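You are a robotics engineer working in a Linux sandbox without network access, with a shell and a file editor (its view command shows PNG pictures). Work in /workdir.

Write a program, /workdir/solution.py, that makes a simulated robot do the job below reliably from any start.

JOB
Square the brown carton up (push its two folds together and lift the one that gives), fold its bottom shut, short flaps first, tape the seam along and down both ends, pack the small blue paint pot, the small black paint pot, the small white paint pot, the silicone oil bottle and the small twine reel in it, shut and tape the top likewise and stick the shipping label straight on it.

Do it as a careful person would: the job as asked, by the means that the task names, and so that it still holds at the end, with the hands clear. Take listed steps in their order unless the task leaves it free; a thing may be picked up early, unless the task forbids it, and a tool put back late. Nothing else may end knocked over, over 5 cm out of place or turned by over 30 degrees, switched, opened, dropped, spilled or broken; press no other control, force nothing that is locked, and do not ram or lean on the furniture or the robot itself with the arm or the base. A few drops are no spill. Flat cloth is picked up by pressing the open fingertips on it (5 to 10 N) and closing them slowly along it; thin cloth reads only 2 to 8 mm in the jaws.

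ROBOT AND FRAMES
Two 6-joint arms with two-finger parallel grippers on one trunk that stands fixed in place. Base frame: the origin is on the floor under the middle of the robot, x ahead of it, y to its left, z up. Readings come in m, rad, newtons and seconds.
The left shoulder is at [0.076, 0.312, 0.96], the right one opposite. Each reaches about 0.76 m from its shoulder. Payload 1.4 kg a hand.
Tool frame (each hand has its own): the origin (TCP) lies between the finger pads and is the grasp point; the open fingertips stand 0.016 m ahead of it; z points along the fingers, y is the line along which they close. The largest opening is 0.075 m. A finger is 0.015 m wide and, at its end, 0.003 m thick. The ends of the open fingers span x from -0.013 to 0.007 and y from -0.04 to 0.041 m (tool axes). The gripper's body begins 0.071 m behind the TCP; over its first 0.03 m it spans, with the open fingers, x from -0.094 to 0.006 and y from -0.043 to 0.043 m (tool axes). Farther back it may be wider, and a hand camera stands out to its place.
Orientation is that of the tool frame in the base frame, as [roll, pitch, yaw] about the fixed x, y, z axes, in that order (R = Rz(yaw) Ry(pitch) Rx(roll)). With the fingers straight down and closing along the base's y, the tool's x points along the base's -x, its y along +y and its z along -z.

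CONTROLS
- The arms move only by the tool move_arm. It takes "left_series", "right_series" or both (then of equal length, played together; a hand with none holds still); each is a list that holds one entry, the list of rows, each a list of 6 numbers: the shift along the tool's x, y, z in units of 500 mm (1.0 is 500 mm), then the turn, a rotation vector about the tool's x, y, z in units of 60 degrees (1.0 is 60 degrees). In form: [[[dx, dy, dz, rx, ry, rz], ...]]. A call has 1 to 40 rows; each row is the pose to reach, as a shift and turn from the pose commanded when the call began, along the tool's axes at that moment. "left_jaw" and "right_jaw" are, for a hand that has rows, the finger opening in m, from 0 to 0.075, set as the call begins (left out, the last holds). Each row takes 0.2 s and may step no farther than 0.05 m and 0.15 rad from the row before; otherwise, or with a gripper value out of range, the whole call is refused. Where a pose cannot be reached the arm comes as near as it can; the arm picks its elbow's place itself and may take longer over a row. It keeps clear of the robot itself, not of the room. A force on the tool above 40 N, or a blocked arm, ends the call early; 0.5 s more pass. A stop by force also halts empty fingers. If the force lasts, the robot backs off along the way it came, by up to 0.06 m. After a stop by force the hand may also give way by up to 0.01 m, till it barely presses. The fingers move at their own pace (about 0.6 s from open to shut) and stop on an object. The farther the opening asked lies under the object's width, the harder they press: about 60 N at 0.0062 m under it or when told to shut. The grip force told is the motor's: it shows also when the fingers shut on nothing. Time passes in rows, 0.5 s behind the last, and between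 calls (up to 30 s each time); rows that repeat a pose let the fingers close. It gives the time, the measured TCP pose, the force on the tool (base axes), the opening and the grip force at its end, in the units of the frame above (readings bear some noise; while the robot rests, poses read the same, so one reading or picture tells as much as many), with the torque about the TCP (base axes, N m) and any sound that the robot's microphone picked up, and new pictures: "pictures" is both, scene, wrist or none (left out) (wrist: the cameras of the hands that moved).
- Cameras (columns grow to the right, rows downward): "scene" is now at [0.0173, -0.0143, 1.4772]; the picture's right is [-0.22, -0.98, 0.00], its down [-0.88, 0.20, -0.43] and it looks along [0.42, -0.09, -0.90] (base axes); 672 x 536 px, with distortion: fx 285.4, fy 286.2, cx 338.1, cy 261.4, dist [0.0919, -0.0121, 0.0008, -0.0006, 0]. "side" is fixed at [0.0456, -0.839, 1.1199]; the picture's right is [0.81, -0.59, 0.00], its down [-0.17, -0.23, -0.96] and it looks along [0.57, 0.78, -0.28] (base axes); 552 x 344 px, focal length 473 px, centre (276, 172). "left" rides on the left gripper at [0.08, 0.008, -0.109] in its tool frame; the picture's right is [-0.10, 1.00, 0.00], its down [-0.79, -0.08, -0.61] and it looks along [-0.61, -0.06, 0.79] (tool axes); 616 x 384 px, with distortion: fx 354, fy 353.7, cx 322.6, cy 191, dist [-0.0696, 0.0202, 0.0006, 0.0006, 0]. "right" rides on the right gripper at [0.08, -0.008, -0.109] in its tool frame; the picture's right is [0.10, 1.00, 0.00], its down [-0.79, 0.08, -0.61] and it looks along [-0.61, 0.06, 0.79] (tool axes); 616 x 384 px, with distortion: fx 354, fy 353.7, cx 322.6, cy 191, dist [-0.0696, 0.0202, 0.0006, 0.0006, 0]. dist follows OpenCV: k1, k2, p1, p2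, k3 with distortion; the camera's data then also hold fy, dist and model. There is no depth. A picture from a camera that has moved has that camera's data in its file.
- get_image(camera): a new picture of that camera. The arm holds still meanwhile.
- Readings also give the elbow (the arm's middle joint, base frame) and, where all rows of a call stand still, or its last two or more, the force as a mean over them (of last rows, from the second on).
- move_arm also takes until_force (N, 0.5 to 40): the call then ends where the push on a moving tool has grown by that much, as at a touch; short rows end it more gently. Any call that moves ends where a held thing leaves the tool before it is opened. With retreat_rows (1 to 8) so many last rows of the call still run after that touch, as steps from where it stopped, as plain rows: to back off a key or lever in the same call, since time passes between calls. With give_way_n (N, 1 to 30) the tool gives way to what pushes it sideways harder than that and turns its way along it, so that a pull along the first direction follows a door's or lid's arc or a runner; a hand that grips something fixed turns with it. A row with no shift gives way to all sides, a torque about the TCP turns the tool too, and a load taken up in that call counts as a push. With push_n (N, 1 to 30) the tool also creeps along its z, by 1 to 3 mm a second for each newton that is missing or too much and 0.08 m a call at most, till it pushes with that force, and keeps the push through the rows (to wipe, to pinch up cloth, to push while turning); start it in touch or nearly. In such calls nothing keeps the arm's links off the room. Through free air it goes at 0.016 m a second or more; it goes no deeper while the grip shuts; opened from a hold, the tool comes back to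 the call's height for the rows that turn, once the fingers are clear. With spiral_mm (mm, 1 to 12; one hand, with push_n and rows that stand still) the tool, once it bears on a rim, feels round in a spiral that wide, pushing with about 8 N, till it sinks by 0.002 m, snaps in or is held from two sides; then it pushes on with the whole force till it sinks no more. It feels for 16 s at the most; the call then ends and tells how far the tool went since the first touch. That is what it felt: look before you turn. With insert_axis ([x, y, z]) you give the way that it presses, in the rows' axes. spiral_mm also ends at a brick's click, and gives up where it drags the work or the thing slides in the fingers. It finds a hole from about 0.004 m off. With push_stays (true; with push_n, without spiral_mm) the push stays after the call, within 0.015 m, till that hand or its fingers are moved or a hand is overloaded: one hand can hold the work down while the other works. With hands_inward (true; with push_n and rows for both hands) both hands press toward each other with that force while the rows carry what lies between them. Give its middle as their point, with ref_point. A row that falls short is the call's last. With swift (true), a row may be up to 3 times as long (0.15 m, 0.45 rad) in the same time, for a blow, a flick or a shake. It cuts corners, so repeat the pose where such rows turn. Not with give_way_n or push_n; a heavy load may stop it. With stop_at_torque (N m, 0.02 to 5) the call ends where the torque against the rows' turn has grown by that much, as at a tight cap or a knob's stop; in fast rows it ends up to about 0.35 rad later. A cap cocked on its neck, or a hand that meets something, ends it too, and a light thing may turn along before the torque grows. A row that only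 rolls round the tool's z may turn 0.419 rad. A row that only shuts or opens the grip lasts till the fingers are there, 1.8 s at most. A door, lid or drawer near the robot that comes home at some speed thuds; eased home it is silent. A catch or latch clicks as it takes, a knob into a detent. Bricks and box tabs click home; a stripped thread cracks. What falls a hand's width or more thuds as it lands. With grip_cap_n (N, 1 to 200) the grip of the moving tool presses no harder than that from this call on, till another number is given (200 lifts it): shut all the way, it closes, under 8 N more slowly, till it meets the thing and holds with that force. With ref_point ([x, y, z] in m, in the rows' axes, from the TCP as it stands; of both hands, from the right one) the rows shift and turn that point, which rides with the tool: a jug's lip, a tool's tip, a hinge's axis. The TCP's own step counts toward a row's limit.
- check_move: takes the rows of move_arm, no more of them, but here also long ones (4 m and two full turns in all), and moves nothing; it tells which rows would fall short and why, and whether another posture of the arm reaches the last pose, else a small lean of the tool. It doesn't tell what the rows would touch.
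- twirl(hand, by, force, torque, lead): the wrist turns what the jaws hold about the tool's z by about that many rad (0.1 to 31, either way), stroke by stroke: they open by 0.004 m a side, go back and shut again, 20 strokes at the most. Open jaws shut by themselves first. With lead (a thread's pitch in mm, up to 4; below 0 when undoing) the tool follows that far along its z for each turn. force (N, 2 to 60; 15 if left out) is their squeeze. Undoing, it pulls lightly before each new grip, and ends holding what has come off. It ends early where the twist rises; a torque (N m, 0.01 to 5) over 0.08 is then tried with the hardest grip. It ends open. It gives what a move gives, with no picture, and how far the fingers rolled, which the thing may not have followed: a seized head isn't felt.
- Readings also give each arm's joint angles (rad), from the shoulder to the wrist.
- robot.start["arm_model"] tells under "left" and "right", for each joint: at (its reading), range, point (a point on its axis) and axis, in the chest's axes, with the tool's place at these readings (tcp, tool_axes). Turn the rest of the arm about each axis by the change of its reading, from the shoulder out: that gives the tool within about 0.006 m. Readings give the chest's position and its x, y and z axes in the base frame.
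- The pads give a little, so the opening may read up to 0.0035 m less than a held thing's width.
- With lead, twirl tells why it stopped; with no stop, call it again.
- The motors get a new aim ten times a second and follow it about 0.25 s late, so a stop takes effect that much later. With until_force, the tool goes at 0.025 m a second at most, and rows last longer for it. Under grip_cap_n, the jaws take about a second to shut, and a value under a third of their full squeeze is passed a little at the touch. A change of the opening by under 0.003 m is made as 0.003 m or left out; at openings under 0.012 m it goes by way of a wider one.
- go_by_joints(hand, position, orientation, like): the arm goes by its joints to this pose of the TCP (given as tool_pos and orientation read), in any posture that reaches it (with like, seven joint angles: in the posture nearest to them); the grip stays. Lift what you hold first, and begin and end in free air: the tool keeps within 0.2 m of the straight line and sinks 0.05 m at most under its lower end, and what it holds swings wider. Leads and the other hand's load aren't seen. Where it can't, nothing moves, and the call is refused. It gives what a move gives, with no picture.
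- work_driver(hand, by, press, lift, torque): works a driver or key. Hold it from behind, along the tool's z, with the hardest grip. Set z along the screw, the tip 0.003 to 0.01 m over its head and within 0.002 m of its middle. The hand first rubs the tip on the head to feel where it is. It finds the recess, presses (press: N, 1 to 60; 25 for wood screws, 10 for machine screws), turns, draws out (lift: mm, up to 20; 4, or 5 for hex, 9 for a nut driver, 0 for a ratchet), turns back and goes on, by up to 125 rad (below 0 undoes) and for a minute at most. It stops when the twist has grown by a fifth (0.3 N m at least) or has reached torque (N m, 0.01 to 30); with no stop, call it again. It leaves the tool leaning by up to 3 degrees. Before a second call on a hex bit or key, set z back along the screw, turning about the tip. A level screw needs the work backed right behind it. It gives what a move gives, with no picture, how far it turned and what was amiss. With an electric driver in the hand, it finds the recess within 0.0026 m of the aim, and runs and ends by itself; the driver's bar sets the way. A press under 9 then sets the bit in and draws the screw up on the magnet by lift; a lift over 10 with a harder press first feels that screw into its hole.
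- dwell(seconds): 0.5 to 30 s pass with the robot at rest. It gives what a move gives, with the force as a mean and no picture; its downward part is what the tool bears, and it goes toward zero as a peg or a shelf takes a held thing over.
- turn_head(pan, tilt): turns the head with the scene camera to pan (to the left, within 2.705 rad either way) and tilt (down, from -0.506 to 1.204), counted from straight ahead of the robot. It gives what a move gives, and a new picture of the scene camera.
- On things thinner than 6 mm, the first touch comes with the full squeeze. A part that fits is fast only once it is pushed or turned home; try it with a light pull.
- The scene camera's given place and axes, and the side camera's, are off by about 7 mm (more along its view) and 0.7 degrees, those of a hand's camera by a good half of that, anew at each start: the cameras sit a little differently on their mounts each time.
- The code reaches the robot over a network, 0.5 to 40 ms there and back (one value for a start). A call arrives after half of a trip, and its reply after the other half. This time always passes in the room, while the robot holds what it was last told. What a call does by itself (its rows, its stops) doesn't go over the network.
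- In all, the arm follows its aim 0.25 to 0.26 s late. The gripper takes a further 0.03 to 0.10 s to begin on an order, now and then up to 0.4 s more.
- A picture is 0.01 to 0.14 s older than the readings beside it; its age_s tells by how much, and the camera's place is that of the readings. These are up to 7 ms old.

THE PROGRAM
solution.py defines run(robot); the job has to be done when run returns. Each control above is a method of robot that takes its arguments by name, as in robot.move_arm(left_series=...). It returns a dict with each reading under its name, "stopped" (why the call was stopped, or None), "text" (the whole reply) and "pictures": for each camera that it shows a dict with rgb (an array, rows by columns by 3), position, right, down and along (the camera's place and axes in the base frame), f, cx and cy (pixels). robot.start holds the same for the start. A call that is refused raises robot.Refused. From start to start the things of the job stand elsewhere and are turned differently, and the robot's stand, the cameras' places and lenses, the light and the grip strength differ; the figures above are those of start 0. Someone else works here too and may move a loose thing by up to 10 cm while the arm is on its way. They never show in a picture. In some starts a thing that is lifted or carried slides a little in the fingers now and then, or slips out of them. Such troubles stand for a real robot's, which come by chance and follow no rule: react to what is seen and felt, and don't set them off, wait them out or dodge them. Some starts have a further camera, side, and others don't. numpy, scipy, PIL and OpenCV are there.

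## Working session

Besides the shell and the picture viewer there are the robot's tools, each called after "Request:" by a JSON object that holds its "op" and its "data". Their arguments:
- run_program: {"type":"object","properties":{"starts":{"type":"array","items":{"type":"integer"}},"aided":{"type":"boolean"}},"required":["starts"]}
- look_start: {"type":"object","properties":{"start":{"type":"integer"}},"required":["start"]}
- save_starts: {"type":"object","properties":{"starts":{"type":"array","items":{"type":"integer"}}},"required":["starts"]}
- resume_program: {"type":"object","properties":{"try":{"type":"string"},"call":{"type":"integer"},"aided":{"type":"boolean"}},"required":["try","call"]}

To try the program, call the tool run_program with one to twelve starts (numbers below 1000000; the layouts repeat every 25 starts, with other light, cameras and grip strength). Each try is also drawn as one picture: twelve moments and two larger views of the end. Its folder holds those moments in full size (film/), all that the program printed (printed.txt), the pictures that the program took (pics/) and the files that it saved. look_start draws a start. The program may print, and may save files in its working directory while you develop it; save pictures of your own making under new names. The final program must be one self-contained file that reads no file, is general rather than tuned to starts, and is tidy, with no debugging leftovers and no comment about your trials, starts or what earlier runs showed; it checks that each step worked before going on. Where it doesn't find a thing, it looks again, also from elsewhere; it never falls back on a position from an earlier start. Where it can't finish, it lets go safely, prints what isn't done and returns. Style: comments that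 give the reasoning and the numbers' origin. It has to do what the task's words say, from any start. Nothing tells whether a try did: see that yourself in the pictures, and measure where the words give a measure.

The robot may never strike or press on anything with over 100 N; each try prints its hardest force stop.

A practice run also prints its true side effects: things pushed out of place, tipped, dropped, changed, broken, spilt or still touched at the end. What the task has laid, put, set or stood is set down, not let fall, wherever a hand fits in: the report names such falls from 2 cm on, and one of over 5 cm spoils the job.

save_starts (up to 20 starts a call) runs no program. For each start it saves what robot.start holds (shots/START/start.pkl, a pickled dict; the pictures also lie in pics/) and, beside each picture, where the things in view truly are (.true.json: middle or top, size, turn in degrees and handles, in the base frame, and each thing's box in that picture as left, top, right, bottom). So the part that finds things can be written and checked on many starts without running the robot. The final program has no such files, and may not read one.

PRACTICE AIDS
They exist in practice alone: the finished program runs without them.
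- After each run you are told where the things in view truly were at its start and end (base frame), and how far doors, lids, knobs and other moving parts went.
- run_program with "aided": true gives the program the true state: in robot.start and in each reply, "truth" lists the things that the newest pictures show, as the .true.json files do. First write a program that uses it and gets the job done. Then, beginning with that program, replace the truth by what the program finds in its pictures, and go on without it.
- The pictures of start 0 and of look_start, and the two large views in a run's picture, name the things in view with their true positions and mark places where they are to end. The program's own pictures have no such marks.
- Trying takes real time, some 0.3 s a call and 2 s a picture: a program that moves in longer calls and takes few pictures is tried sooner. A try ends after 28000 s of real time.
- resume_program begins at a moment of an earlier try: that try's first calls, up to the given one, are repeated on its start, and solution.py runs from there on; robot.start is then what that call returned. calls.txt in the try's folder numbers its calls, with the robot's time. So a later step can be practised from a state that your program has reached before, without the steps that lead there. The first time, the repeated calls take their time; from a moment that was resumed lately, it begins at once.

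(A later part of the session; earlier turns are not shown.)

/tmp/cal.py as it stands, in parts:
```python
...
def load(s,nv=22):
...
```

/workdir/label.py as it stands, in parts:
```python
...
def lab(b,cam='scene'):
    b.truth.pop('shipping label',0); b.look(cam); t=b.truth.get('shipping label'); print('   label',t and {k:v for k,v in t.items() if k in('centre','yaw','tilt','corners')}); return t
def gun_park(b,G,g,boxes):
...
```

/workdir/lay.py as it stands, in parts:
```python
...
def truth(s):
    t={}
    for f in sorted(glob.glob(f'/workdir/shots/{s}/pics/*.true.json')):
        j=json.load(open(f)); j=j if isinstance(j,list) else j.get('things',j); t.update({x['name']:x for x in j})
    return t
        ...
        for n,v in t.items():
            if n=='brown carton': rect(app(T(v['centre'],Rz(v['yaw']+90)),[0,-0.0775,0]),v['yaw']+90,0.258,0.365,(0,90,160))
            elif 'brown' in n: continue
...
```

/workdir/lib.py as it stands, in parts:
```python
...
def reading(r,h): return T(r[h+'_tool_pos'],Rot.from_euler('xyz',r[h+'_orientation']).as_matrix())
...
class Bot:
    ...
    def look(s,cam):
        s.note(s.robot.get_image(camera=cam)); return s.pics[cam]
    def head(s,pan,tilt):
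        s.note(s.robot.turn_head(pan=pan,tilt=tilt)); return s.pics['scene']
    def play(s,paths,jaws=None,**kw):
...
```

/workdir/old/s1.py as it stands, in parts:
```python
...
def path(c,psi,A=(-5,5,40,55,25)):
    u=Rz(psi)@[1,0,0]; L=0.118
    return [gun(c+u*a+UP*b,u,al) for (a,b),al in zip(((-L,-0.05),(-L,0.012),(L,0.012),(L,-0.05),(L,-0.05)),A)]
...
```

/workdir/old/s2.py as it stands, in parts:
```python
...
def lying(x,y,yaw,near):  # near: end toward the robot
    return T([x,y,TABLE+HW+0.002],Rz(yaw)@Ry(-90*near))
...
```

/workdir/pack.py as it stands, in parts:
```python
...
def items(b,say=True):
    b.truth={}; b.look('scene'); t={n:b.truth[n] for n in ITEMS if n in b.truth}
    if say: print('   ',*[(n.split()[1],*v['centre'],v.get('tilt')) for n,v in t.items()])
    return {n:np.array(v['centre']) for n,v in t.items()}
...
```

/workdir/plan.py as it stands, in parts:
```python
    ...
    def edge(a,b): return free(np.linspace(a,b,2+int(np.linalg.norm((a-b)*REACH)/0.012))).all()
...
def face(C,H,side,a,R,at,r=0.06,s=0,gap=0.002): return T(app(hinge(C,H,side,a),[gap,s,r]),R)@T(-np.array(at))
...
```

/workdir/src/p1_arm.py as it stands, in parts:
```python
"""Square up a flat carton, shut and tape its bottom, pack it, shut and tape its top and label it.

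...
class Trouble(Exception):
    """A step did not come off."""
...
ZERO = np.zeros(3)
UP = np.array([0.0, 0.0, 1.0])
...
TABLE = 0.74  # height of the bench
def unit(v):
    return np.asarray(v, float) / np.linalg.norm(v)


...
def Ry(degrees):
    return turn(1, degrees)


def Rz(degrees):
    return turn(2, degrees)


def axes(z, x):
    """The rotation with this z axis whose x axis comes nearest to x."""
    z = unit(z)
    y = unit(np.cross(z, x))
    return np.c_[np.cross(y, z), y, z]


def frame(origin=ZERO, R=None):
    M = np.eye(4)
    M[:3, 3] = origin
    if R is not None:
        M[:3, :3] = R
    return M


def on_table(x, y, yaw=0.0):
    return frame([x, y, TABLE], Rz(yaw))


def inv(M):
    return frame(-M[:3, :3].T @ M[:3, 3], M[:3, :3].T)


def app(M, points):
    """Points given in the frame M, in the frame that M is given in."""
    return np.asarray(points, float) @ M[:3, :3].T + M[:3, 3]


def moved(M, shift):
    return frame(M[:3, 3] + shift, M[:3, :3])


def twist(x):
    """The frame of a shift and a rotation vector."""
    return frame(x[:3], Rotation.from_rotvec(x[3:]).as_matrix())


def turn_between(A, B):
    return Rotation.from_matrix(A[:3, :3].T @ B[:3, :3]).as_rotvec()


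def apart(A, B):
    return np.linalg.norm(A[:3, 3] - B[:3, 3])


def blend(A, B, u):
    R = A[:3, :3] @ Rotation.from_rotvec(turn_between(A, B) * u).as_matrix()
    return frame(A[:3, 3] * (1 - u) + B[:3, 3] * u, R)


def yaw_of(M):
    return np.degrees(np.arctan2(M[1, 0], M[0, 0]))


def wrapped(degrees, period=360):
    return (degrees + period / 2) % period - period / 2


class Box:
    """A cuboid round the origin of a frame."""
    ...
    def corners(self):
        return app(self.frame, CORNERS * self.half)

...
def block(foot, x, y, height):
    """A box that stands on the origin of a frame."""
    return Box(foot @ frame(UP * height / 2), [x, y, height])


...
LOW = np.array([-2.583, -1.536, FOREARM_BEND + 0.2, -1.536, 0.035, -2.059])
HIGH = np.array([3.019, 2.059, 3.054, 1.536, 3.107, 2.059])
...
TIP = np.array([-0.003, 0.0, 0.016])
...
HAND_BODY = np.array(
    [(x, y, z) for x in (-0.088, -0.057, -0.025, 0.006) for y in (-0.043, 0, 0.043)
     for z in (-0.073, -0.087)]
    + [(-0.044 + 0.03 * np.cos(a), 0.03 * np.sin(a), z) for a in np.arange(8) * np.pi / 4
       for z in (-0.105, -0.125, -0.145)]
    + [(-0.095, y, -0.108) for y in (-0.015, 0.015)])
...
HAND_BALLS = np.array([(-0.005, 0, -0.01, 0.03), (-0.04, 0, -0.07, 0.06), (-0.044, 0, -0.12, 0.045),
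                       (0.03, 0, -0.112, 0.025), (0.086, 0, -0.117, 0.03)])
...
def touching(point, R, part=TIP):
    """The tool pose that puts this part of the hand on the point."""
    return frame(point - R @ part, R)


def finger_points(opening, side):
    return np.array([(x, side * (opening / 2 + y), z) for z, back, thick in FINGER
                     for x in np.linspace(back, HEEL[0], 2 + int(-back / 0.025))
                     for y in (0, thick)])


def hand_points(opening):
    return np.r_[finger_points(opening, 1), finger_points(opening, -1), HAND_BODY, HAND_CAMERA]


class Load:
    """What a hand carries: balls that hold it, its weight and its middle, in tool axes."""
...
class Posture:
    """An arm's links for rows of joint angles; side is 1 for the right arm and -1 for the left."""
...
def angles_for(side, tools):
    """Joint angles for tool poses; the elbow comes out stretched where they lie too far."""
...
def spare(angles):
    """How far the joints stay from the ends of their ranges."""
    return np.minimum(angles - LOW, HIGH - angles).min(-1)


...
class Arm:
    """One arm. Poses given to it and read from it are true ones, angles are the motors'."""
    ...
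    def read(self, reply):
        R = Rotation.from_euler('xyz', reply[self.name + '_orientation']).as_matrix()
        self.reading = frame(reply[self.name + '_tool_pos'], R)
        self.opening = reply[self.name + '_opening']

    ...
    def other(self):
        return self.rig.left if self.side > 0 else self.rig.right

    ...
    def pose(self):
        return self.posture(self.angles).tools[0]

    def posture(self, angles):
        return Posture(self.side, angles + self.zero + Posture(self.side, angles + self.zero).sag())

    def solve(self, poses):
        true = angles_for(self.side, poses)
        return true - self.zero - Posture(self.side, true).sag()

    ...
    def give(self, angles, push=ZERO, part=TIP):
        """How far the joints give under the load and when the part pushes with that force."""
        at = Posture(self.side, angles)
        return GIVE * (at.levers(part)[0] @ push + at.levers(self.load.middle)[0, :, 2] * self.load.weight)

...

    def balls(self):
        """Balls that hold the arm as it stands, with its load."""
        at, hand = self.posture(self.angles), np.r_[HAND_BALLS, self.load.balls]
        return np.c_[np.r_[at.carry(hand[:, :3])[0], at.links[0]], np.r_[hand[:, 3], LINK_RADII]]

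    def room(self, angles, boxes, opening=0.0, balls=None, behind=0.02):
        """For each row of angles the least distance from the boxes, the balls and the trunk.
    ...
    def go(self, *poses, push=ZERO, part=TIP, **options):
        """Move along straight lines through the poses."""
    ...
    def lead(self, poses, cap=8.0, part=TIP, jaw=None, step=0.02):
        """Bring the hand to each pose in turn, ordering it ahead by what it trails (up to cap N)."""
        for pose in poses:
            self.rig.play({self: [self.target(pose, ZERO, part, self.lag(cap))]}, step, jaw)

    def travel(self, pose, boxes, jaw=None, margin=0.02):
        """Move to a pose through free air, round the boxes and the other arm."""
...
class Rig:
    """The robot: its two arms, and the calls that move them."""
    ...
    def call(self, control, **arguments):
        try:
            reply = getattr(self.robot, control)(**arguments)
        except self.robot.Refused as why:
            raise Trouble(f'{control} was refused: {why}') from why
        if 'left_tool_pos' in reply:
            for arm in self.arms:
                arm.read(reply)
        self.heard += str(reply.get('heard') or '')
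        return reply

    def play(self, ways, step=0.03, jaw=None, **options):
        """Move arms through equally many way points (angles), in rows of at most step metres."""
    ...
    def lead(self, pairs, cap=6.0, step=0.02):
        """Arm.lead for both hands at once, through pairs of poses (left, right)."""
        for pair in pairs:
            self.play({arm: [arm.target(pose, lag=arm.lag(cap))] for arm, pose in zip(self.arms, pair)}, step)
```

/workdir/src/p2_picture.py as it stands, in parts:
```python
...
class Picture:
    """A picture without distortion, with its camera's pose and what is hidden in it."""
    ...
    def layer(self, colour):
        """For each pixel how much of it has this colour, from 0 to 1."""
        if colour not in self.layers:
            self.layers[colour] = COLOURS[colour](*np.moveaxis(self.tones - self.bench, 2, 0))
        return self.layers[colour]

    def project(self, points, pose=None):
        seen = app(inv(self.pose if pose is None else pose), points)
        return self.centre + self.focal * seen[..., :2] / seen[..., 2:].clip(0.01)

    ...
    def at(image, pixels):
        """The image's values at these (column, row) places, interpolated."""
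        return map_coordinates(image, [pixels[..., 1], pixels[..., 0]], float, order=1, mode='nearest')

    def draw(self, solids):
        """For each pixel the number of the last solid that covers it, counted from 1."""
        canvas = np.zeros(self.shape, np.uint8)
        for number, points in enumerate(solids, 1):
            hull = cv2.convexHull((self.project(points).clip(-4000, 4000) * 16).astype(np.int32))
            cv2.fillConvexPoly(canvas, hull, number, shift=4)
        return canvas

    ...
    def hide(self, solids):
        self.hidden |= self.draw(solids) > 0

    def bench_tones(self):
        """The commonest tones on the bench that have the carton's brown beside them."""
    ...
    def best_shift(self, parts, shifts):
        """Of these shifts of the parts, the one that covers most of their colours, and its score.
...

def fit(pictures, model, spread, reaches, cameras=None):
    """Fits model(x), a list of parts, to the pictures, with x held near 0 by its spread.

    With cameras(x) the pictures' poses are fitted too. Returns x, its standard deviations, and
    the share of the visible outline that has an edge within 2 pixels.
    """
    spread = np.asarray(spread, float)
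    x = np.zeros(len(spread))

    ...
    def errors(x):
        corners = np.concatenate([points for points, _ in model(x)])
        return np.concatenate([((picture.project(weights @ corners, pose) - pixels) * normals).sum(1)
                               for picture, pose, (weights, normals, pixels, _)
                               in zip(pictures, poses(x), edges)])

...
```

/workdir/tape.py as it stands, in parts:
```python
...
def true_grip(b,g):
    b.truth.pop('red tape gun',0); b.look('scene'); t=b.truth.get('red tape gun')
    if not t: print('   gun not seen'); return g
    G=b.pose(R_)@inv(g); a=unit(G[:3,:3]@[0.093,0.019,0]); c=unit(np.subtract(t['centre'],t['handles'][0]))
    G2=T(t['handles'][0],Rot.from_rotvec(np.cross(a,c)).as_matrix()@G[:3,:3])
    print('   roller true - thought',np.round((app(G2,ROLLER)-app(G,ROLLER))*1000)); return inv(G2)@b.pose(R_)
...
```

View /workdir/v/m.png

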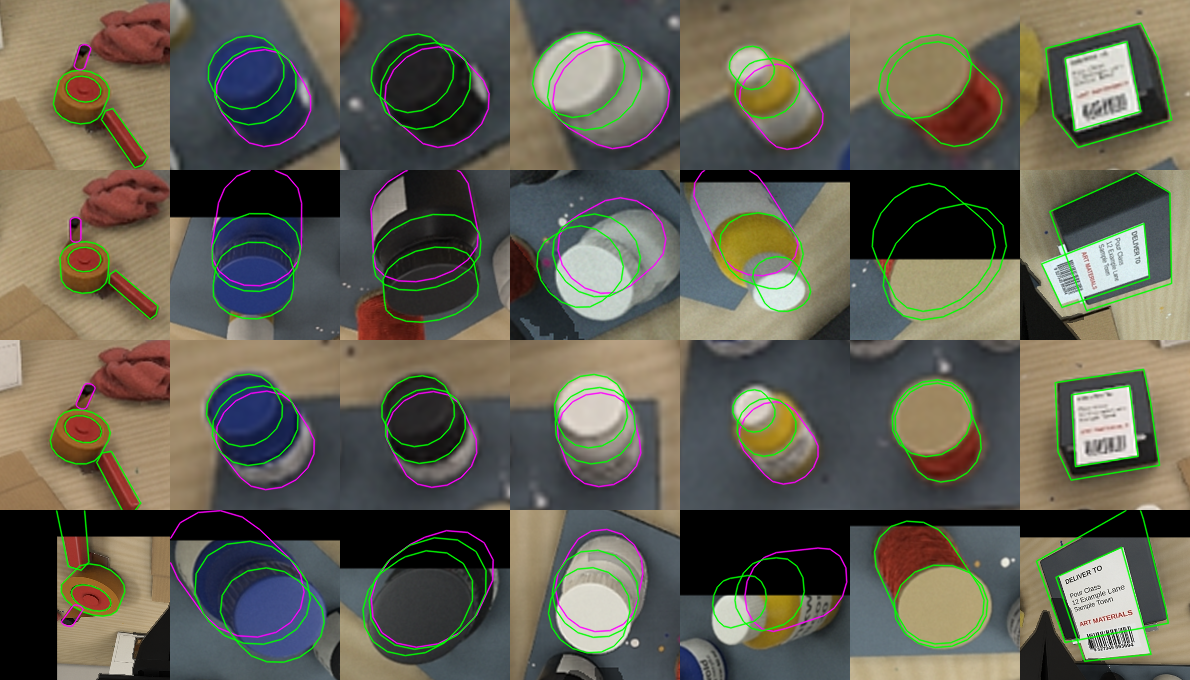

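```bash
cd /workdir; cat > src/p3_things.py <<'EOF'
from p2_picture import *  #dev

# ---------------------------------------------------------------------------------------------
# The things of the job, by their measured sizes
# ---------------------------------------------------------------------------------------------

RING = np.c_[np.cos(np.arange(16) * np.pi / 8), np.sin(np.arange(16) * np.pi / 8), np.zeros(16)]


def drum(radius, low, high, middle=ZERO):
    return np.r_[RING * radius + UP * low, RING * radius + UP * high] + middle


def cuboid(xs, ys, zs):
    return np.array(list(itertools.product(xs, ys, zs)))


def rigid(parts):
    """The model of a rigid thing: its parts at a given pose."""
    return lambda M: [(app(M, points), colour) for points, colour in parts]


# The carton, between the mid-planes of its walls. Its frame has y along the seam and z toward the
# end that is up; its sides are named as the robot sees them while it stands.
HALF_WIDTH, HALF_LENGTH, WALL, FLAP, CARD = 0.0775, 0.105, 0.101, 0.078, 0.0035
SIDES = {'near': (np.array([-1.0, 0, 0]), HALF_WIDTH), 'left': (np.array([0, 1.0, 0]), HALF_LENGTH),
         'far': (np.array([1.0, 0, 0]), HALF_WIDTH), 'right': (np.array([0, -1.0, 0]), HALF_LENGTH)}
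OPEN, SHUT = np.zeros(4), np.full(4, 90.0)


def carton_plates(middle, square=90.0, upper=OPEN, lower=OPEN):
    """For each side its wall, upper flap and lower flap; square is the angle between the walls."""
    across, along = Rz(square - 90) @ [HALF_WIDTH, 0, 0], np.array([0, HALF_LENGTH, 0])
    walls = ((-across, [-1, 0, 0]), (along, np.cross(UP, across)),
             (across, [1, 0, 0]), (-along, np.cross(across, UP)))
    plates = []
    for k, (centre, normal) in enumerate(walls):
        wall, width = middle @ frame(centre, axes(UP, normal)), 2 * (HALF_LENGTH, HALF_WIDTH)[k % 2]
        plates.append(Box(wall, [CARD, width, WALL]))
        for end, angle in ((1, upper[k]), (-1, lower[k])):
            # The short flaps are hinged one card's thickness deeper, so that they lie underneath.
            crease = frame(UP * end * (WALL / 2 - CARD * (k % 2)), Ry(-end * angle))
            plates.append(Box(wall @ crease @ frame(UP * end * FLAP / 2), [CARD, width - 0.005, FLAP]))
    return plates


def lying_plates(M, square):
    """The carton on its long wall, whose middle is at M; y points along that wall to the left fold."""
    across = Rz(square - 90) @ [HALF_WIDTH, 0, 0]
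    return carton_plates(M @ frame(UP * CARD / 2, Ry(-90)) @ frame(across), square)


def standing_plates(M, rim, upper):
    """The carton over M with its upper creases at height rim: on its open flaps, or on its bottom."""
    return carton_plates(M @ frame(UP * (rim - WALL / 2)), 90, upper, OPEN if rim > FLAP + WALL / 2 else SHUT)


def card(plates):
    return [(plate.corners(), 'card') for plate in plates]


def flat_carton(M):
    return card(lying_plates(M, 2))


# The tape gun lies on its side. Its frame is in the middle of the handle, x toward the head.
GUN_HEIGHT, GUN_WEIGHT, GUN_MIDDLE = 0.029, 3.7, np.array([0.115, 0.012, 0])
ROLL, ROLLER, ROLLER_RADIUS = np.array([0.13, 0.027, 0]), np.array([0.234, -0.032, 0]), 0.012
GUN_BALLS = np.array([(-0.04, 0, 0, 0.025), (0, 0, 0, 0.025), (0.04, 0, 0, 0.025), (*ROLL, 0.058),
                      (0.17, 0, 0, 0.035), (0.225, -0.025, 0, 0.032)])
gun = rigid([(cuboid((-0.055, 0.07), (-0.009, 0.009), (-0.0145, 0.0145)), 'red'),
             (np.r_[drum(0.012, -0.026, 0.026, ROLLER), drum(0.012, -0.026, 0.026, [0.18, 0, 0])], None),
             (drum(0.053, -0.0245, 0.0245, ROLL), 'tape'), (drum(0.0355, 0.023, 0.024, ROLL), 'red')])

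# The label lies on its feeder. Their frame is in the label's middle, x away from its free end.
LABEL_HEIGHT, LABEL = 0.075, cuboid((-0.057, 0.057), (-0.038, 0.038), (0, 0.0001))
FEEDER = cuboid((-0.028, 0.084), (-0.06, 0.06), (-LABEL_HEIGHT, -0.001))
label = rigid([(LABEL, 'white')])
feeder = rigid([(FEEDER, 'black'), (LABEL, 'white')])


class Item:
    """A thing to be packed. Its frame is under its foot; held is its width at the top."""

    def __init__(self, name, height, width, held, parts):
        self.name, self.height, self.width, self.held, self.model = name, height, width, held, rigid(parts)


def paint_pot(colour):
    # The paper label on the lower half may face any way.
    return Item(f'{colour} paint pot', 0.06, 0.044, 0.037, [
        (drum(0.022, 0, 0.032), None), (drum(0.0215, 0.032, 0.038), colour), (drum(0.0187, 0.047, 0.0595), colour)])


MAT = 0.006
ITEMS = [paint_pot('blue'), paint_pot('black'), paint_pot('white'),
         Item('twine reel', 0.052, 0.044, 0.043,
              [(drum(0.0195, 0.003, 0.05), 'red'), (drum(0.022, 0.05, 0.052), 'buff')]),
         Item('oil bottle', 0.074, 0.032, 0.018,
              [(drum(0.016, 0, 0.04), None), (np.r_[drum(0.0155, 0.04, 0.05), drum(0.008, 0.05, 0.06)], 'yellow'),
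               (drum(0.0092, 0.062, 0.074), 'white')])]


# ---------------------------------------------------------------------------------------------
# Looking
# ---------------------------------------------------------------------------------------------

class Sighting:
    """Where a thing was seen, its further measures, and how far to trust that."""

    def __init__(self, pose, shape, doubt, share, score):
        self.pose, self.shape, self.doubt, self.share, self.score = pose, shape, doubt, share, score


def measure(picture, model, guess, shape=(), slack=()):
    """Fits model(pose, *shape) near a guess: the pose shifts and turns on the bench."""
    def placed(x):
        return frame(guess[:3, 3] + [x[0], x[1], 0], Rz(x[2]) @ guess[:3, :3])

    def parts(x):
        return model(placed(x), *(shape + x[3:]))

    x, doubt, share = fit([picture], parts, [0.01, 0.01, 8, *slack], (0.016, 0.01, 0.006, 0.004))
    return Sighting(placed(x), shape + x[3:], doubt, share, picture.best_shift(parts(x), ZERO[None])[1])


def search(picture, model, middle, reach, turns=(0,), shape=(), slack=()):
    """The best sighting within reach (along x, y) of a pose, at about one of these turns from it."""
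    # A thing looks much the same within 8 cm, so one drawing serves a tile of twice that.
    tiles = [np.linspace(-r, r, 2 * int(np.ceil(r / 0.08)) + 1) for r in reach]
    shifts = np.array(list(itertools.product(*[np.arange(0, 2 * (t[1] - t[0]), 0.003) - (t[1] - t[0])
                                               for t in tiles], [0])))
    found = []
    for x, y, by in itertools.product(tiles[0][1::2], tiles[1][1::2], turns):
        seed = frame(middle[:3, 3] + [x, y, 0], Rz(by) @ middle[:3, :3])
        shift, score = picture.best_shift(model(seed, *shape), shifts)
        found.append((score, moved(seed, shift)))
    found.sort(key=lambda pair: -pair[0])
    return max((measure(picture, model, pose, shape, slack) for _, pose in found[:3]),
               key=lambda seen: seen.score + 0.5 * seen.share)


def bench_edge(picture):
    """The x at which the bench begins; its edge runs along y."""
    xs, ys = np.arange(0.14, 0.5, 0.003), np.arange(-0.72, 0.3, 0.01)
    pixels = picture.project(cuboid(xs, ys, [TABLE]))
    seen = (picture.at(picture.hidden, pixels) == 0).reshape(len(xs), -1)
    wood = picture.at(picture.layer('bench'), pixels).reshape(len(xs), -1)
    rise = (wood[4:] - wood[:-4]) * seen[4:] * seen[:-4]
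    return xs[2 + np.convolve(rise.sum(1), np.ones(3), 'same').argmax()]
EOF
cat > /tmp/f25.py <<'EOF'
import sys,time; sys.path[:0]=['/workdir','/workdir/src']
import pickle,lay
from p3_things import *
for s in map(int,sys.argv[1:]):
    class R: start=pickle.load(open(f'/workdir/shots/{s}/start.pkl','rb'))
    rig=Rig(R); p=Picture(R.start['pictures']['scene']); t=lay.truth(s); t0=time.time()
    for a in rig.arms: p.hide([b[:3]+b[3]*np.r_[RING,RING[:,[2,0,1]],RING[:,[1,2,0]]] for b in a.balls()])
    p.bench=p.bench_tones(); out=f'{s} e{bench_edge(p):.2f}'
    def rep(n,v,c,yaw=None):
        e=np.linalg.norm(v.pose[:2,3]-c[:2])*1000; hid=p.at(p.hidden,p.project(np.array([c])))[0]>0
        return f' | {n}{"*" if hid else ""} {e:.0f}'+(f',{wrapped(yaw_of(v.pose)-yaw,180):.0f}' if yaw is not None else '')+f' {v.score*10:.0f}{min(v.share*10,9):.0f}'
    v=search(p,flat_carton,on_table(0.45,-0.18),(0.16,0.16),range(-36,37,9)); c=t['brown carton']; out+=rep('C',v,c['centre'],c['yaw']+90)
    v=search(p,gun,frame([0.44,-0.58,TABLE+GUN_HEIGHT]),(0.16,0.24),range(-30,31,10)); c=t.get('red tape gun'); out+=rep('G',v,c['handles'][0],c['yaw']) if c else ' | G?'
    v=search(p,feeder,frame([0.56,0.15,TABLE+LABEL_HEIGHT]),(0.16,0.24),range(-30,31,15)); c=t.get('shipping label'); out+=rep('L',v,c['centre'],c['yaw']+90) if c else ' | L?'
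    p.hide([P for P,_ in feeder(v.pose)])
    for i in ITEMS:
        v=search(p,i.model,frame([0.44,0.12,TABLE+MAT]),(0.24,0.32)); c=[x for n,x in t.items() if i.name in n]; out+=rep(i.name[:3],v,c[0]['centre']) if c else ' | ?'
    print(out,round(time.time()-t0))
EOF
(python /tmp/f25.py $(seq 0 12) > /tmp/a.txt 2>&1 & OMP_NUM_THREADS=1 python /tmp/f25.py $(seq 13 24) > /tmp/b.txt 2>&1; wait); cat /tmp/a.txt /tmp/b.txt
```

```text
0 e0.33 | C* 6,-0 59 | G? | L 3,0 67 | blu 4 99 | bla 5 89 | whi 2 99 | twi 3 89 | oil 2 69 6
1 e0.33 | C 7,0 59 | G? | L 9,1 67 | blu 8 99 | bla 8 89 | whi 8 89 | twi 7 77 | oil 4 59 6
2 e0.35 | C 25,-1 58 | G? | L 33,0 66 | blu 18 89 | bla 19 89 | whi 25 99 | twi 20 89 | oil 23 79 6
3 e0.23 | C 14,-0 89 | G? | L 12,1 66 | blu 14 99 | bla 14 99 | whi 12 89 | twi 14 89 | oil 14 79 6
4 e0.28 | C* 18,1 49 | G? | L 21,1 77 | blu 21 89 | bla 21 89 | whi 20 89 | twi 17 89 | oil 15 69 6
5 e0.30 | C 7,-1 79 | G? | L 14,-1 67 | blu 12 99 | bla 13 78 | whi 13 89 | twi 15 77 | oil 17 49 6
6 e0.23 | C* 3,0 59 | G? | L 1,2 67 | blu 7 89 | bla 6 89 | whi 2 89 | twi 3 89 | oil 2 69 6
7 e0.30 | C 46,-2 54 | G? | L 14,0 67 | blu 8 99 | bla 9 79 | whi 6 89 | twi 8 77 | oil 13 69 6
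8 e0.24 | C* 8,-1 59 | G? | L 5,3 67 | blu 7 89 | bla 6 79 | whi 5 99 | twi 5 79 | oil 6 69 6
9 e0.27 | C 16,-1 69 | G? | L 10,-0 66 | blu 14 89 | bla 14 89 | whi 11 89 | twi 11 89 | oil 6 69 6
10 e0.24 | C* 2,-1 49 | G? | L 8,-1 78 | blu 5 67 | bla 3 89 | whi 4 89 | twi 4 89 | oil 9 69 6
11 e0.29 | C 9,-1 89 | G? | L 24,1 67 | blu 17 99 | bla 20 89 | whi 18 89 | twi 15 79 | oil 17 69 6
12 e0.29 | C 5,-0 79 | G? | L 7,2 68 | blu 8 89 | bla 15 57 | whi 5 89 | twi 5 79 | oil 7 69 6
13 e0.23 | C* 9,-1 58 | G? | L 7,-0 67 | blu 4 89 | bla 6 89 | whi 4 99 | twi 5 89 | oil 8 69 6
14 e0.34 | C* 12,-0 39 | G? | L 17,-0 67 | blu 12 99 | bla 12 89 | whi 12 99 | twi 13 77 | oil 18 69 6
15 e0.28 | C 6,-0 59 | G? | L 5,0 68 | blu 4 99 | bla 3 89 | whi 3 99 | twi 2 77 | oil 3 69 6
Traceback (most recent call last):
  File "/tmp/f25.py", line 12, in <module>
    v=search(p,flat_carton,on_table(0.45,-0.18),(0.16,0.16),range(-36,37,9)); c=t['brown carton']; out+=rep('C',v,c['centre'],c['yaw']+90)
                                                                                ~^^^^^^^^^^^^^^^^
KeyError: 'brown carton'
```

```bash
cd /workdir; cat > /tmp/l25.py <<'EOF'
import sys,time; sys.path[:0]=['/workdir','/workdir/src']
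import pickle,lay
from p3_things import *
OUT={}; ims=[]
for s in range(25):
    class R: start=pickle.load(open(f'/workdir/shots/{s}/start.pkl','rb'))
    rig=Rig(R); p=Picture(R.start['pictures']['scene']); t=lay.truth(s)
    for a in rig.arms: p.hide([b[:3]+b[3]*np.r_[RING,RING[:,[2,0,1]],RING[:,[1,2,0]]] for b in a.balls()])
    p.bench=p.bench_tones(); o=dict(edge=bench_edge(p))
    c=t.get('brown carton'); o['flat']=on_table(*c['centre'][:2],c['yaw']+90) if c else search(p,flat_carton,on_table(0.45,-0.18),(0.16,0.16),range(-36,37,9)).pose
    v=search(p,gun,frame([0.44,-0.58,TABLE+GUN_HEIGHT]),(0.16,0.24),range(-30,31,10)); o['gun']=v.pose
    o['feeder']=search(p,feeder,frame([0.56,0.15,TABLE+LABEL_HEIGHT]),(0.16,0.24),range(-30,31,15)).pose; p.hide([P for P,_ in feeder(o['feeder'])])
    o['items']=[]
    for i in ITEMS:
        c=[x for n,x in t.items() if i.name in n]; o['items'].append(frame([*c[0]['centre'][:2],TABLE+MAT]) if c else search(p,i.model,frame([0.44,0.12,TABLE+MAT]),(0.24,0.32)).pose)
    o['pic']=p; p.layers={}; OUT[s]=o
    X,Y=np.meshgrid(np.arange(0.8,0.15,-0.005),np.arange(0.42,-1.0,-0.005),indexing='ij'); uv=p.project(np.dstack([X,Y,0*X+TABLE])).astype(np.float32)
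    im=cv2.remap(p.rgb[:,:,::-1],uv[...,0],uv[...,1],cv2.INTER_AREA).copy(); px=lambda P:(np.c_[0.42-P[:,1],0.8-P[:,0]]/0.005*16).astype(np.int32)
    for P,_ in gun(o['gun'])+feeder(o['feeder'])+[x for M,i in zip(o['items'],ITEMS) for x in i.model(M)[:1]]+[(np.concatenate([a for a,_ in flat_carton(o['flat'])]),0)]: cv2.polylines(im,[cv2.convexHull(px(P))],1,(0,255,0),1,16,4)
    for y in (0,-0.3,-0.6): cv2.polylines(im,[px(np.array([[0.15,y],[0.19,y]]))],0,(255,255,255),1,8,4)
    cv2.polylines(im,[px(np.array([[o['edge'],1],[o['edge'],-1]]))],0,(255,0,0),1,8,4); cv2.putText(im,str(s),(2,14),0,0.5,(0,255,255)); ims.append(im)
pickle.dump(OUT,open('/workdir/layouts.pkl','wb'))
cv2.imwrite('/workdir/v/m.png',np.vstack([np.hstack(ims[i:i+5]) for i in range(0,25,5)]))
EOF
python /tmp/l25.py
```

```text
(no output)
```

View /workdir/v/m.png

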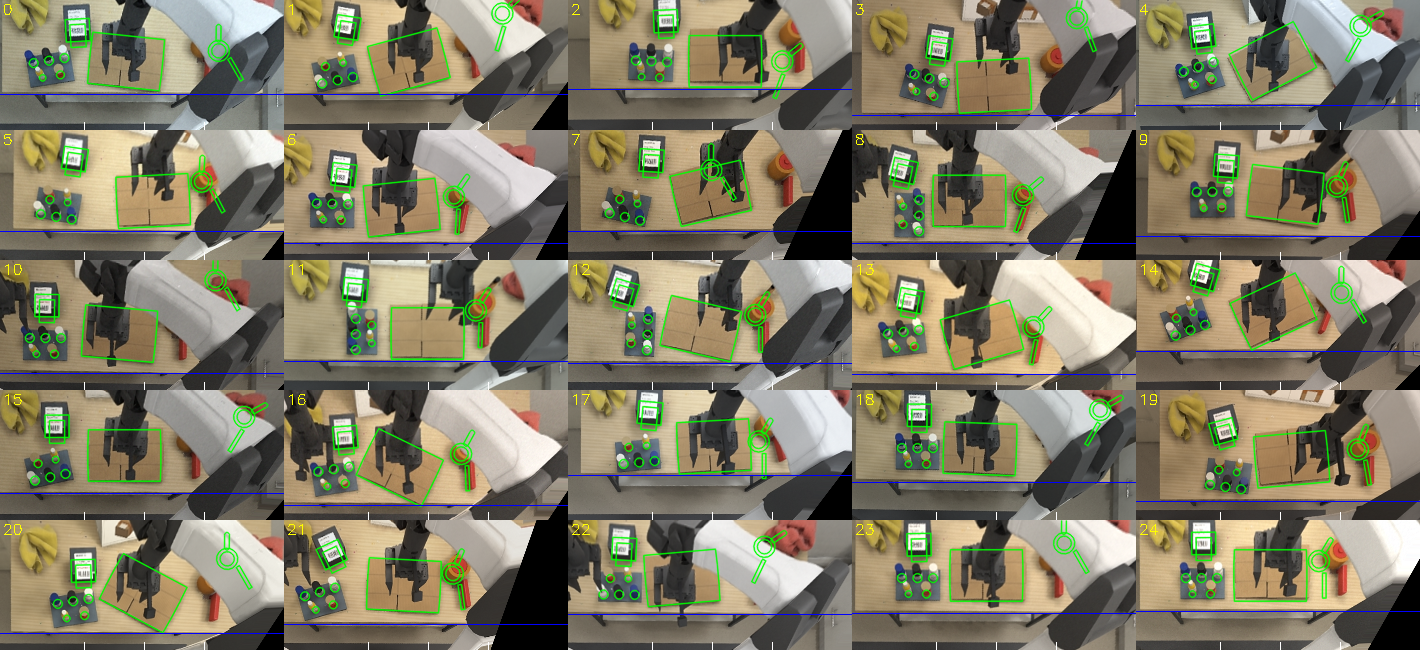

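```bash
cd /workdir; cat > /tmp/t.py <<'EOF'
import sys,time; sys.path[:0]=['/workdir','/workdir/src']
import pickle,lay
from p3_things import *
class R: start=pickle.load(open(f'/workdir/shots/0/start.pkl','rb'))
a=Rig(R).right
def gg(beta,rev,gx): return frame([gx,0,-0.002],axes(Ry(-beta)@-UP,[1 if rev else -1,0,0]))
for y in np.arange(-0.55,-0.83,-0.04):
    out=f'{y:.2f} '
    for x in np.arange(0.2,0.45,0.04):
        ok=[]
        for yaw in range(-30,70,3):
            G=frame([x,y,0.769],Rz(yaw)); f=lambda g:spare(a.solve([G@g,moved(G@g,UP*0.05)])).min()>0.05 and a.room(a.solve(G@g),[],0.06)[0]>0.02
            if f(gg(15,1,0.02)) and any(f(gg(b,0,0.025)) for b in (0,15)): ok.append(yaw)
        out+=f' {x:.2f}:{(ok[0],ok[-1]) if ok else "-"}'
    print(out)
L=pickle.load(open('layouts.pkl','rb'))
for s,o in L.items():
    p=o['pic']; ys=np.arange(-0.6,-1.1,-0.01); uv=p.project(cuboid([o['edge']+0.03],ys,[TABLE])); w=p.at(p.layer('bench'),uv); 
    print(s,f"e{o['edge']:.2f} flat {o['flat'][0,3]:.2f} {o['flat'][1,3]:.2f} {yaw_of(o['flat']):.0f} it",min(o['items'],key=lambda M:M[1,3])[:2,3].round(2),'fd',o['feeder'][:2,3].round(2),round(yaw_of(o['feeder'])))
EOF
python /tmp/t.py
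```

```text
-0.55  0.20:(-6, 66) 0.24:(3, 69) 0.28:(9, 69) 0.32:(15, 69) 0.36:(18, 69) 0.40:(24, 69) 0.44:(27, 69)
-0.59  0.20:(-9, 60) 0.24:(0, 66) 0.28:(6, 69) 0.32:(9, 69) 0.36:(15, 69) 0.40:(18, 69) 0.44:(24, 69)
-0.63  0.20:(-9, 57) 0.24:(-3, 63) 0.28:(3, 66) 0.32:(6, 69) 0.36:(12, 69) 0.40:(15, 69) 0.44:(18, 60)
-0.67  0.20:(-12, 54) 0.24:(-6, 57) 0.28:(0, 63) 0.32:(6, 66) 0.36:(9, 66) 0.40:(12, 54) 0.44:-
-0.71  0.20:(-12, 51) 0.24:(-6, 54) 0.28:(-3, 60) 0.32:(3, 54) 0.36:(6, 42) 0.40:- 0.44:-
-0.75  0.20:(-12, 48) 0.24:(-9, 45) 0.28:(-3, 36) 0.32:(3, 27) 0.36:- 0.40:- 0.44:-
-0.79  0.20:(-15, 21) 0.24:- 0.28:- 0.32:- 0.36:- 0.40:- 0.44:-
0 e0.33 flat 0.50 -0.13 -6 it [0.51 0.1 ] fd [0.62 0.03] 3
1 e0.33 flat 0.47 -0.13 15 it [0.42 0.08] fd [0.64 0.11] -9
2 e0.35 flat 0.50 -0.29 0 it [ 0.49 -0.07] fd [ 0.67 -0.07] 2
3 e0.23 flat 0.37 -0.21 3 it [ 0.39 -0.04] fd [ 0.53 -0.01] -8
4 e0.28 flat 0.46 -0.19 27 it [0.49 0.03] fd [0.59 0.09] 7
5 e0.30 flat 0.44 -0.27 3 it [0.36 0.06] fd [0.63 0.05] -8
6 e0.23 flat 0.41 -0.09 6 it [0.43 0.1 ] fd [0.55 0.13] -6
7 e0.30 flat 0.47 -0.21 13 it [0.35 0.06] fd [0.62 0.01] -4
8 e0.24 flat 0.45 -0.09 0 it [0.45 0.08] fd [0.57 0.17] -12
9 e0.27 flat 0.49 -0.25 -7 it [ 0.5  -0.04] fd [ 0.59 -0.03] -4
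10 e0.24 flat 0.44 -0.10 -5 it [0.41 0.12] fd [0.55 0.19] -1
11 e0.29 flat 0.43 -0.22 0 it [ 0.48 -0.02] fd [0.63 0.07] -5
12 e0.29 flat 0.48 -0.17 -13 it [0.51 0.02] fd [0.61 0.15] -16
13 e0.23 flat 0.41 -0.15 16 it [0.45 0.09] fd [0.57 0.13] -10
14 e0.34 flat 0.51 -0.20 25 it [0.48 0.08] fd [0.69 0.08] -16
15 e0.28 flat 0.47 -0.12 0 it [0.38 0.1 ] fd [0.59 0.14] 0
16 e0.23 flat 0.45 -0.09 -26 it [0.42 0.1 ] fd [0.54 0.11] 4
17 e0.37 flat 0.52 -0.23 3 it [ 0.45 -0.01] fd [0.66 0.01] -5
18 e0.34 flat 0.51 -0.14 -2 it [0.51 0.02] fd [0.65 0.09] 0
19 e0.25 flat 0.45 -0.28 5 it [ 0.31 -0.1 ] fd [ 0.57 -0.02] 15
20 e0.23 flat 0.47 -0.23 -28 it [ 0.41 -0.02] fd [0.52 0.01] 1
21 e0.28 flat 0.48 -0.10 -3 it [0.46 0.17] fd [0.6  0.17] 25
22 e0.33 flat 0.51 -0.07 5 it [0.43 0.09] fd [0.63 0.14] -3
23 e0.34 flat 0.53 -0.17 0 it [0.51 0.02] fd [0.65 0.09] 1
24 e0.35 flat 0.53 -0.17 0 it [0.51 0.02] fd [0.66 0.08] 0
```

```bash
cd /workdir; python - <<'EOF'
s=open('src/p3_things.py').read()
s=s.replace("def measure(picture, model, guess, shape=(), slack=()):","def measure(pictures, model, guess, shape=(), slack=()):")
s=s.replace("fit([picture], parts, [0.01, 0.01, 8, *slack]","fit(pictures, parts, [0.01, 0.01, 8, *slack]")
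s=s.replace("    return Sighting(placed(x), shape + x[3:], doubt, share, picture.best_shift(parts(x), ZERO[None])[1])",
"""    score = max(picture.best_shift(parts(x), ZERO[None])[1] for picture in pictures)
    return Sighting(placed(x), shape + x[3:], doubt, share, score)""")
s=s.replace("measure(picture, model, pose, shape, slack) for","measure([picture], model, pose, shape, slack) for")
s=s.replace('''doubt, share, score


def measure''','''doubt, share, score

    @property
    def sure(self):
        """Most of the outline is there, the colours fill it, and its place is known to 2.5 mm."""
        return self.share > 0.55 and self.score > 0.35 and self.doubt[:2].max() < 0.0025


def measure''')
s+='''

# Pan and tilt from which the head sees the whole bench, and two others to look again from.
HEAD, OTHER_HEADS = (-0.35, 1.0), ((0.15, 0.95), (-0.8, 1.0))
BALL = np.r_[RING, RING[:, [2, 0, 1]], RING[:, [1, 2, 0]]]


class Eye:
    """The cameras. Its pictures come with corrected poses and with the arms marked as hidden."""

    def __init__(self, rig):
        self.rig, self.head, self.bench = rig, None, {}
        self.errors = {name: np.zeros(6) for name in ('scene', 'left', 'right')}
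        self.mounts = {arm.name: inv(arm.reading) @ Picture(rig.robot.start['pictures'][arm.name]).told
                       for arm in rig.arms}

    def hand_cameras(self, arm, angles):
        return arm.posture(angles).tools @ self.mounts[arm.name] @ twist(self.errors[arm.name])

    def take(self, camera):
        picture = Picture(self.rig.call('get_image', camera=camera)['pictures'][camera])
        picture.pose = picture.told @ twist(self.errors[camera])
        for arm in self.rig.arms:
            if arm.name == camera:
                picture.pose = self.hand_cameras(arm, arm.angles)[0]
                # The hand is dark, so the dark pixels on and near its drawing are taken for it.
                hand = [finger_points(arm.opening, 1), finger_points(arm.opening, -1),
                        HAND_BODY[HAND_BODY[:, 2] > -0.09]]
                near = cv2.dilate(picture.draw([app(arm.pose, part) for part in hand]), np.ones((31, 31)))
                dark = (near > 0) & (picture.tones[..., 2] < 4.45)
                picture.hidden |= cv2.dilate(dark.astype(np.uint8), np.ones((7, 7))) > 0
        for arm in self.rig.arms:
            if arm.name != camera:
                balls = arm.balls(loaded=False)
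                balls = balls[app(inv(picture.pose), balls[:, :3])[:, 2] > balls[:, 3] + 0.02]
                picture.hide([ball[:3] + (ball[3] + 0.005) * BALL for ball in balls])
        picture.bench = self.bench[camera] if camera in self.bench else picture.bench_tones()
        return picture

    def scene(self, head=HEAD):
        if head != self.head:
            self.rig.call('turn_head', pan=head[0], tilt=head[1])
            self.head = head
        return self.take('scene')

    def viewpoints(self, arm, points, boxes, count=7):
        """Postures, as unlike as can be, from which the hand's camera sees all the points near by."""
        # The ranges keep the hand over the bench and the joints off their stops.
        Q = np.random.default_rng(0).uniform([-1.3, -0.4, 0.7, -1.4, 0.5, -1.9],
                                             [1.3, 1.2, 2.6, 1.4, 2.6, 1.9], (100000, 6))
        cameras = self.hand_cameras(arm, Q)
        seen = (points - cameras[:, None, :3, 3]) @ cameras[:, :3, :3]
        u, v = np.moveaxis(seen[..., :2] / seen[..., 2:].clip(0.01), 2, 0)
        # The shut fingers fill a wedge at the bottom of the picture.
        whole = ((abs(u) < 0.8) & (v > -0.5) & (v < np.minimum(0.3, abs(u) - 0.12))).all(1)
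        Q, away = Q[whole], np.linalg.norm(seen[whole].mean(1), axis=1)
        free = arm.room(Q, boxes) > 0.04
        Q = Q[free][away[free] < max(0.53, np.percentile(away[free], 25))]
        chosen = [Q[np.linalg.norm(Q - Q.mean(0), axis=1).argmax()]]
        while len(chosen) < count:
            chosen.append(Q[cdist(Q, chosen).min(1).argmax()])
        return sorted(chosen, key=lambda q: q[0])

    def calibrate(self, flat, scenes, views):
        """Finds the joints' and cameras' errors from pictures of the flat carton, whose size is known.

        views holds (arm, angles, picture). Returns where the carton lies.
        """
        names = list(self.errors)
        for name in names:
            own = scenes if name == 'scene' else [picture for arm, _, picture in views if arm.name == name]
            self.bench[name] = np.nanmedian([picture.bench_tones() for picture in own], axis=0)
            for picture in own:
                picture.bench, picture.layers = self.bench[name], {}

        def cameras(x):
            self.errors = dict(zip(names, x[3:21].reshape(3, 6)))
            self.rig.left.zero, self.rig.right.zero = x[21:].reshape(2, 6)
            return ([picture.told @ twist(self.errors['scene']) for picture in scenes]
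                    + [self.hand_cameras(arm, angles)[0] for arm, angles, _ in views])

        def placed(x):
            return flat @ frame([x[0], x[1], 0], Rz(x[2]))

        # The cameras' errors are as the robot's description gives them; its 2 to 6 degrees at the
        # hand are shared among the joints, most at the wrist.
        spread = np.r_[0.02, 0.02, 2, 0.007, 0.007, 0.012, [0.012] * 3, 2 * ([0.003] * 3 + [0.006] * 3),
                       2 * [0.02, 0.02, 0.02, 0.035, 0.045, 0.05]]
        x, _, share = fit(scenes + [picture for _, _, picture in views], lambda x: flat_carton(placed(x)),
                          spread, (0.06, 0.04, 0.025, 0.015, 0.008, 0.004), cameras)
        print('  calibration', round(share, 2), (x[3:6] * 1000).round(), np.degrees(x[21:]).round(1))  #dev
        if share < 0.6:
            self.bench = {}
            cameras(0 * x)
            raise Trouble('the pictures of the flat carton do not agree')
        return placed(x)
'''
open('src/p3_things.py','w').write(s)
s=open('src/p1_arm.py').read()
s=s.replace('''    def balls(self):
        """Balls that hold the arm as it stands, with its load."""
        at, hand = self.posture(self.angles), np.r_[HAND_BALLS, self.load.balls]
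''','''    def balls(self, loaded=True):
        """Balls that hold the arm as it stands, and its load."""
        at = self.posture(self.angles)
        hand = np.r_[HAND_BALLS, self.load.balls] if loaded else HAND_BALLS
''')
open('src/p1_arm.py','w').write(s)
EOF
cat > src/p4_bench.py <<'EOF'
from p3_things import *  #dev

# ---------------------------------------------------------------------------------------------
# The job: what is known of the bench, and the tape gun's handling
# ---------------------------------------------------------------------------------------------

PARKED = {'left': frame([0.2, 0.58, 1.0], aim(50, 10)), 'right': frame([0.2, -0.58, 1.0], aim(-50, 10))}
# Before anything is found: all that lies on the bench is under 0.1 m high, but for a card that
# stands at its back.
LYING_THINGS = block(on_table(0.6, 0), 0.8, 1.8, 0.09)
BACK, BACK_HEIGHT = 0.68, 0.29

# Two grips on the gun's handle, in the gun's frame. The plain one reaches it as it is found. The
# working one is turned half round, so that the wrist can hold the gun nose down at the carton;
# it needs the gun to lie turned outward.
PLAIN_GRIP = frame([0.025, 0, -0.002], axes(-UP, [-1, 0, 0]))
WORKING_GRIP = frame([0.02, 0, -0.002], axes(Ry(-15) @ -UP, [1, 0, 0]))
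HANDLE = 0.014, 0.028  # what the opening reads on it
FULL_GRIP = 200


class Standing:
    """The standing carton: its frame on the bench, its upper creases' height, its flaps' angles."""

    def __init__(self, pose, rim, flaps):
        self.pose, self.rim, self.flaps = pose, rim, np.array(flaps, float)

    def model(self, pose, *flaps):
        return card(standing_plates(pose, self.rim, flaps))

    def plates(self):
        return standing_plates(self.pose, self.rim, self.flaps)

    def box(self):
        above = FLAP * np.cos(np.radians(min(self.flaps.min(), 85)))
        return block(self.pose, 2 * HALF_WIDTH + CARD, 2 * HALF_LENGTH + CARD, self.rim + above)

    def point(self, x, y, z=0.0):
        """A point in the carton's axes, with z counted from the upper creases."""
        return app(self.pose, [x, y, self.rim + z])

    def aim(self, heading, tilt, roll=0.0):
        return self.pose[:3, :3] @ aim(heading, tilt, roll)

    def flap(self, side, angle):
        """A frame in the middle of a flap's crease: z along the flap, x out of its outer face."""
        normal, away = SIDES[side]
        return self.pose @ frame(normal * away + UP * self.rim, axes(UP, normal) @ Ry(-angle))


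class Workplace:
    """Keeps track of the things on the bench, and finds them again when they have moved."""

    def __init__(self, robot):
        self.rig = Rig(robot)
        self.left, self.right = self.rig.arms
        self.eye = Eye(self.rig)
        self.edge = None
        self.lying, self.square = None, 2.0  # the carton before it stands
        self.carton = None
        self.gun = self.gun_home = self.gun_rest = self.grip = None
        self.feeder = None
        self.items = {}

    def clutter(self, *without):
        """Boxes round all that is on the bench, but for the things named."""
        if self.edge is None:
            return [LYING_THINGS, block(on_table(BACK + 0.2, -0.15), 0.4, 0.8, BACK_HEIGHT)]
        boxes = {'back': block(on_table(max(BACK, self.edge + 0.44) + 0.2, -0.15), 0.4, 0.8, BACK_HEIGHT),
                 'feeder': Box(self.feeder @ frame([0.015, 0, -LABEL_HEIGHT / 2]), [0.145, 0.12, LABEL_HEIGHT])}
        if self.carton is not None:
            boxes['carton'] = self.carton.box()
        else:
            corners = np.concatenate([plate.corners() for plate in lying_plates(frame(), self.square)])
            low, high = corners.min(0), corners.max(0)
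            boxes['carton'] = Box(self.lying @ frame((low + high) / 2), high - low)
        if self.grip is None:
            boxes['handle'] = Box(self.gun, [0.12, 0.022, 0.03])
            boxes['gun'] = Box(self.gun @ frame([0.16, 0.018, 0]), [0.17, 0.125, 2 * GUN_HEIGHT])
        for item, pose in self.items.items():
            boxes[item] = block(pose, item.width, item.width, item.height)
        return [box for name, box in boxes.items() if name not in without]

    def park(self, *arms):
        """Move hands out of the head camera's view."""
        for arm in arms or self.rig.arms:
            if apart(arm.pose, PARKED[arm.name]) > 0.06:
                arm.travel(PARKED[arm.name], self.clutter())

    def find(self, what, model, middle, reach, turns=(0,), shape=(), slack=(), picture=None, free=None):
        """Search for a thing; if that fails, again with the free hands parked and the head turned."""
        def pictures():
            yield picture or self.eye.scene()
            self.park(*(self.rig.arms if free is None else free))
            for head in (HEAD, *OTHER_HEADS):
                yield self.eye.scene(head)

        for each in pictures():
            seen = search(each, model, middle, reach, turns, shape, slack)
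            check(what, seen, each, model)  #dev
            if seen.sure:
                return seen
        raise Trouble(f'the {what} is not to be seen')

    def track(self, what, model, pose, turns=(0,), shape=(), slack=(), hand=None, picture=None, free=None):
        """Measure a thing where it was last, with a hand's camera if one is given, or else search."""
        near = self.eye.take(hand.name) if hand else picture or self.eye.scene()
        seen = measure([near], model, pose, shape, slack)
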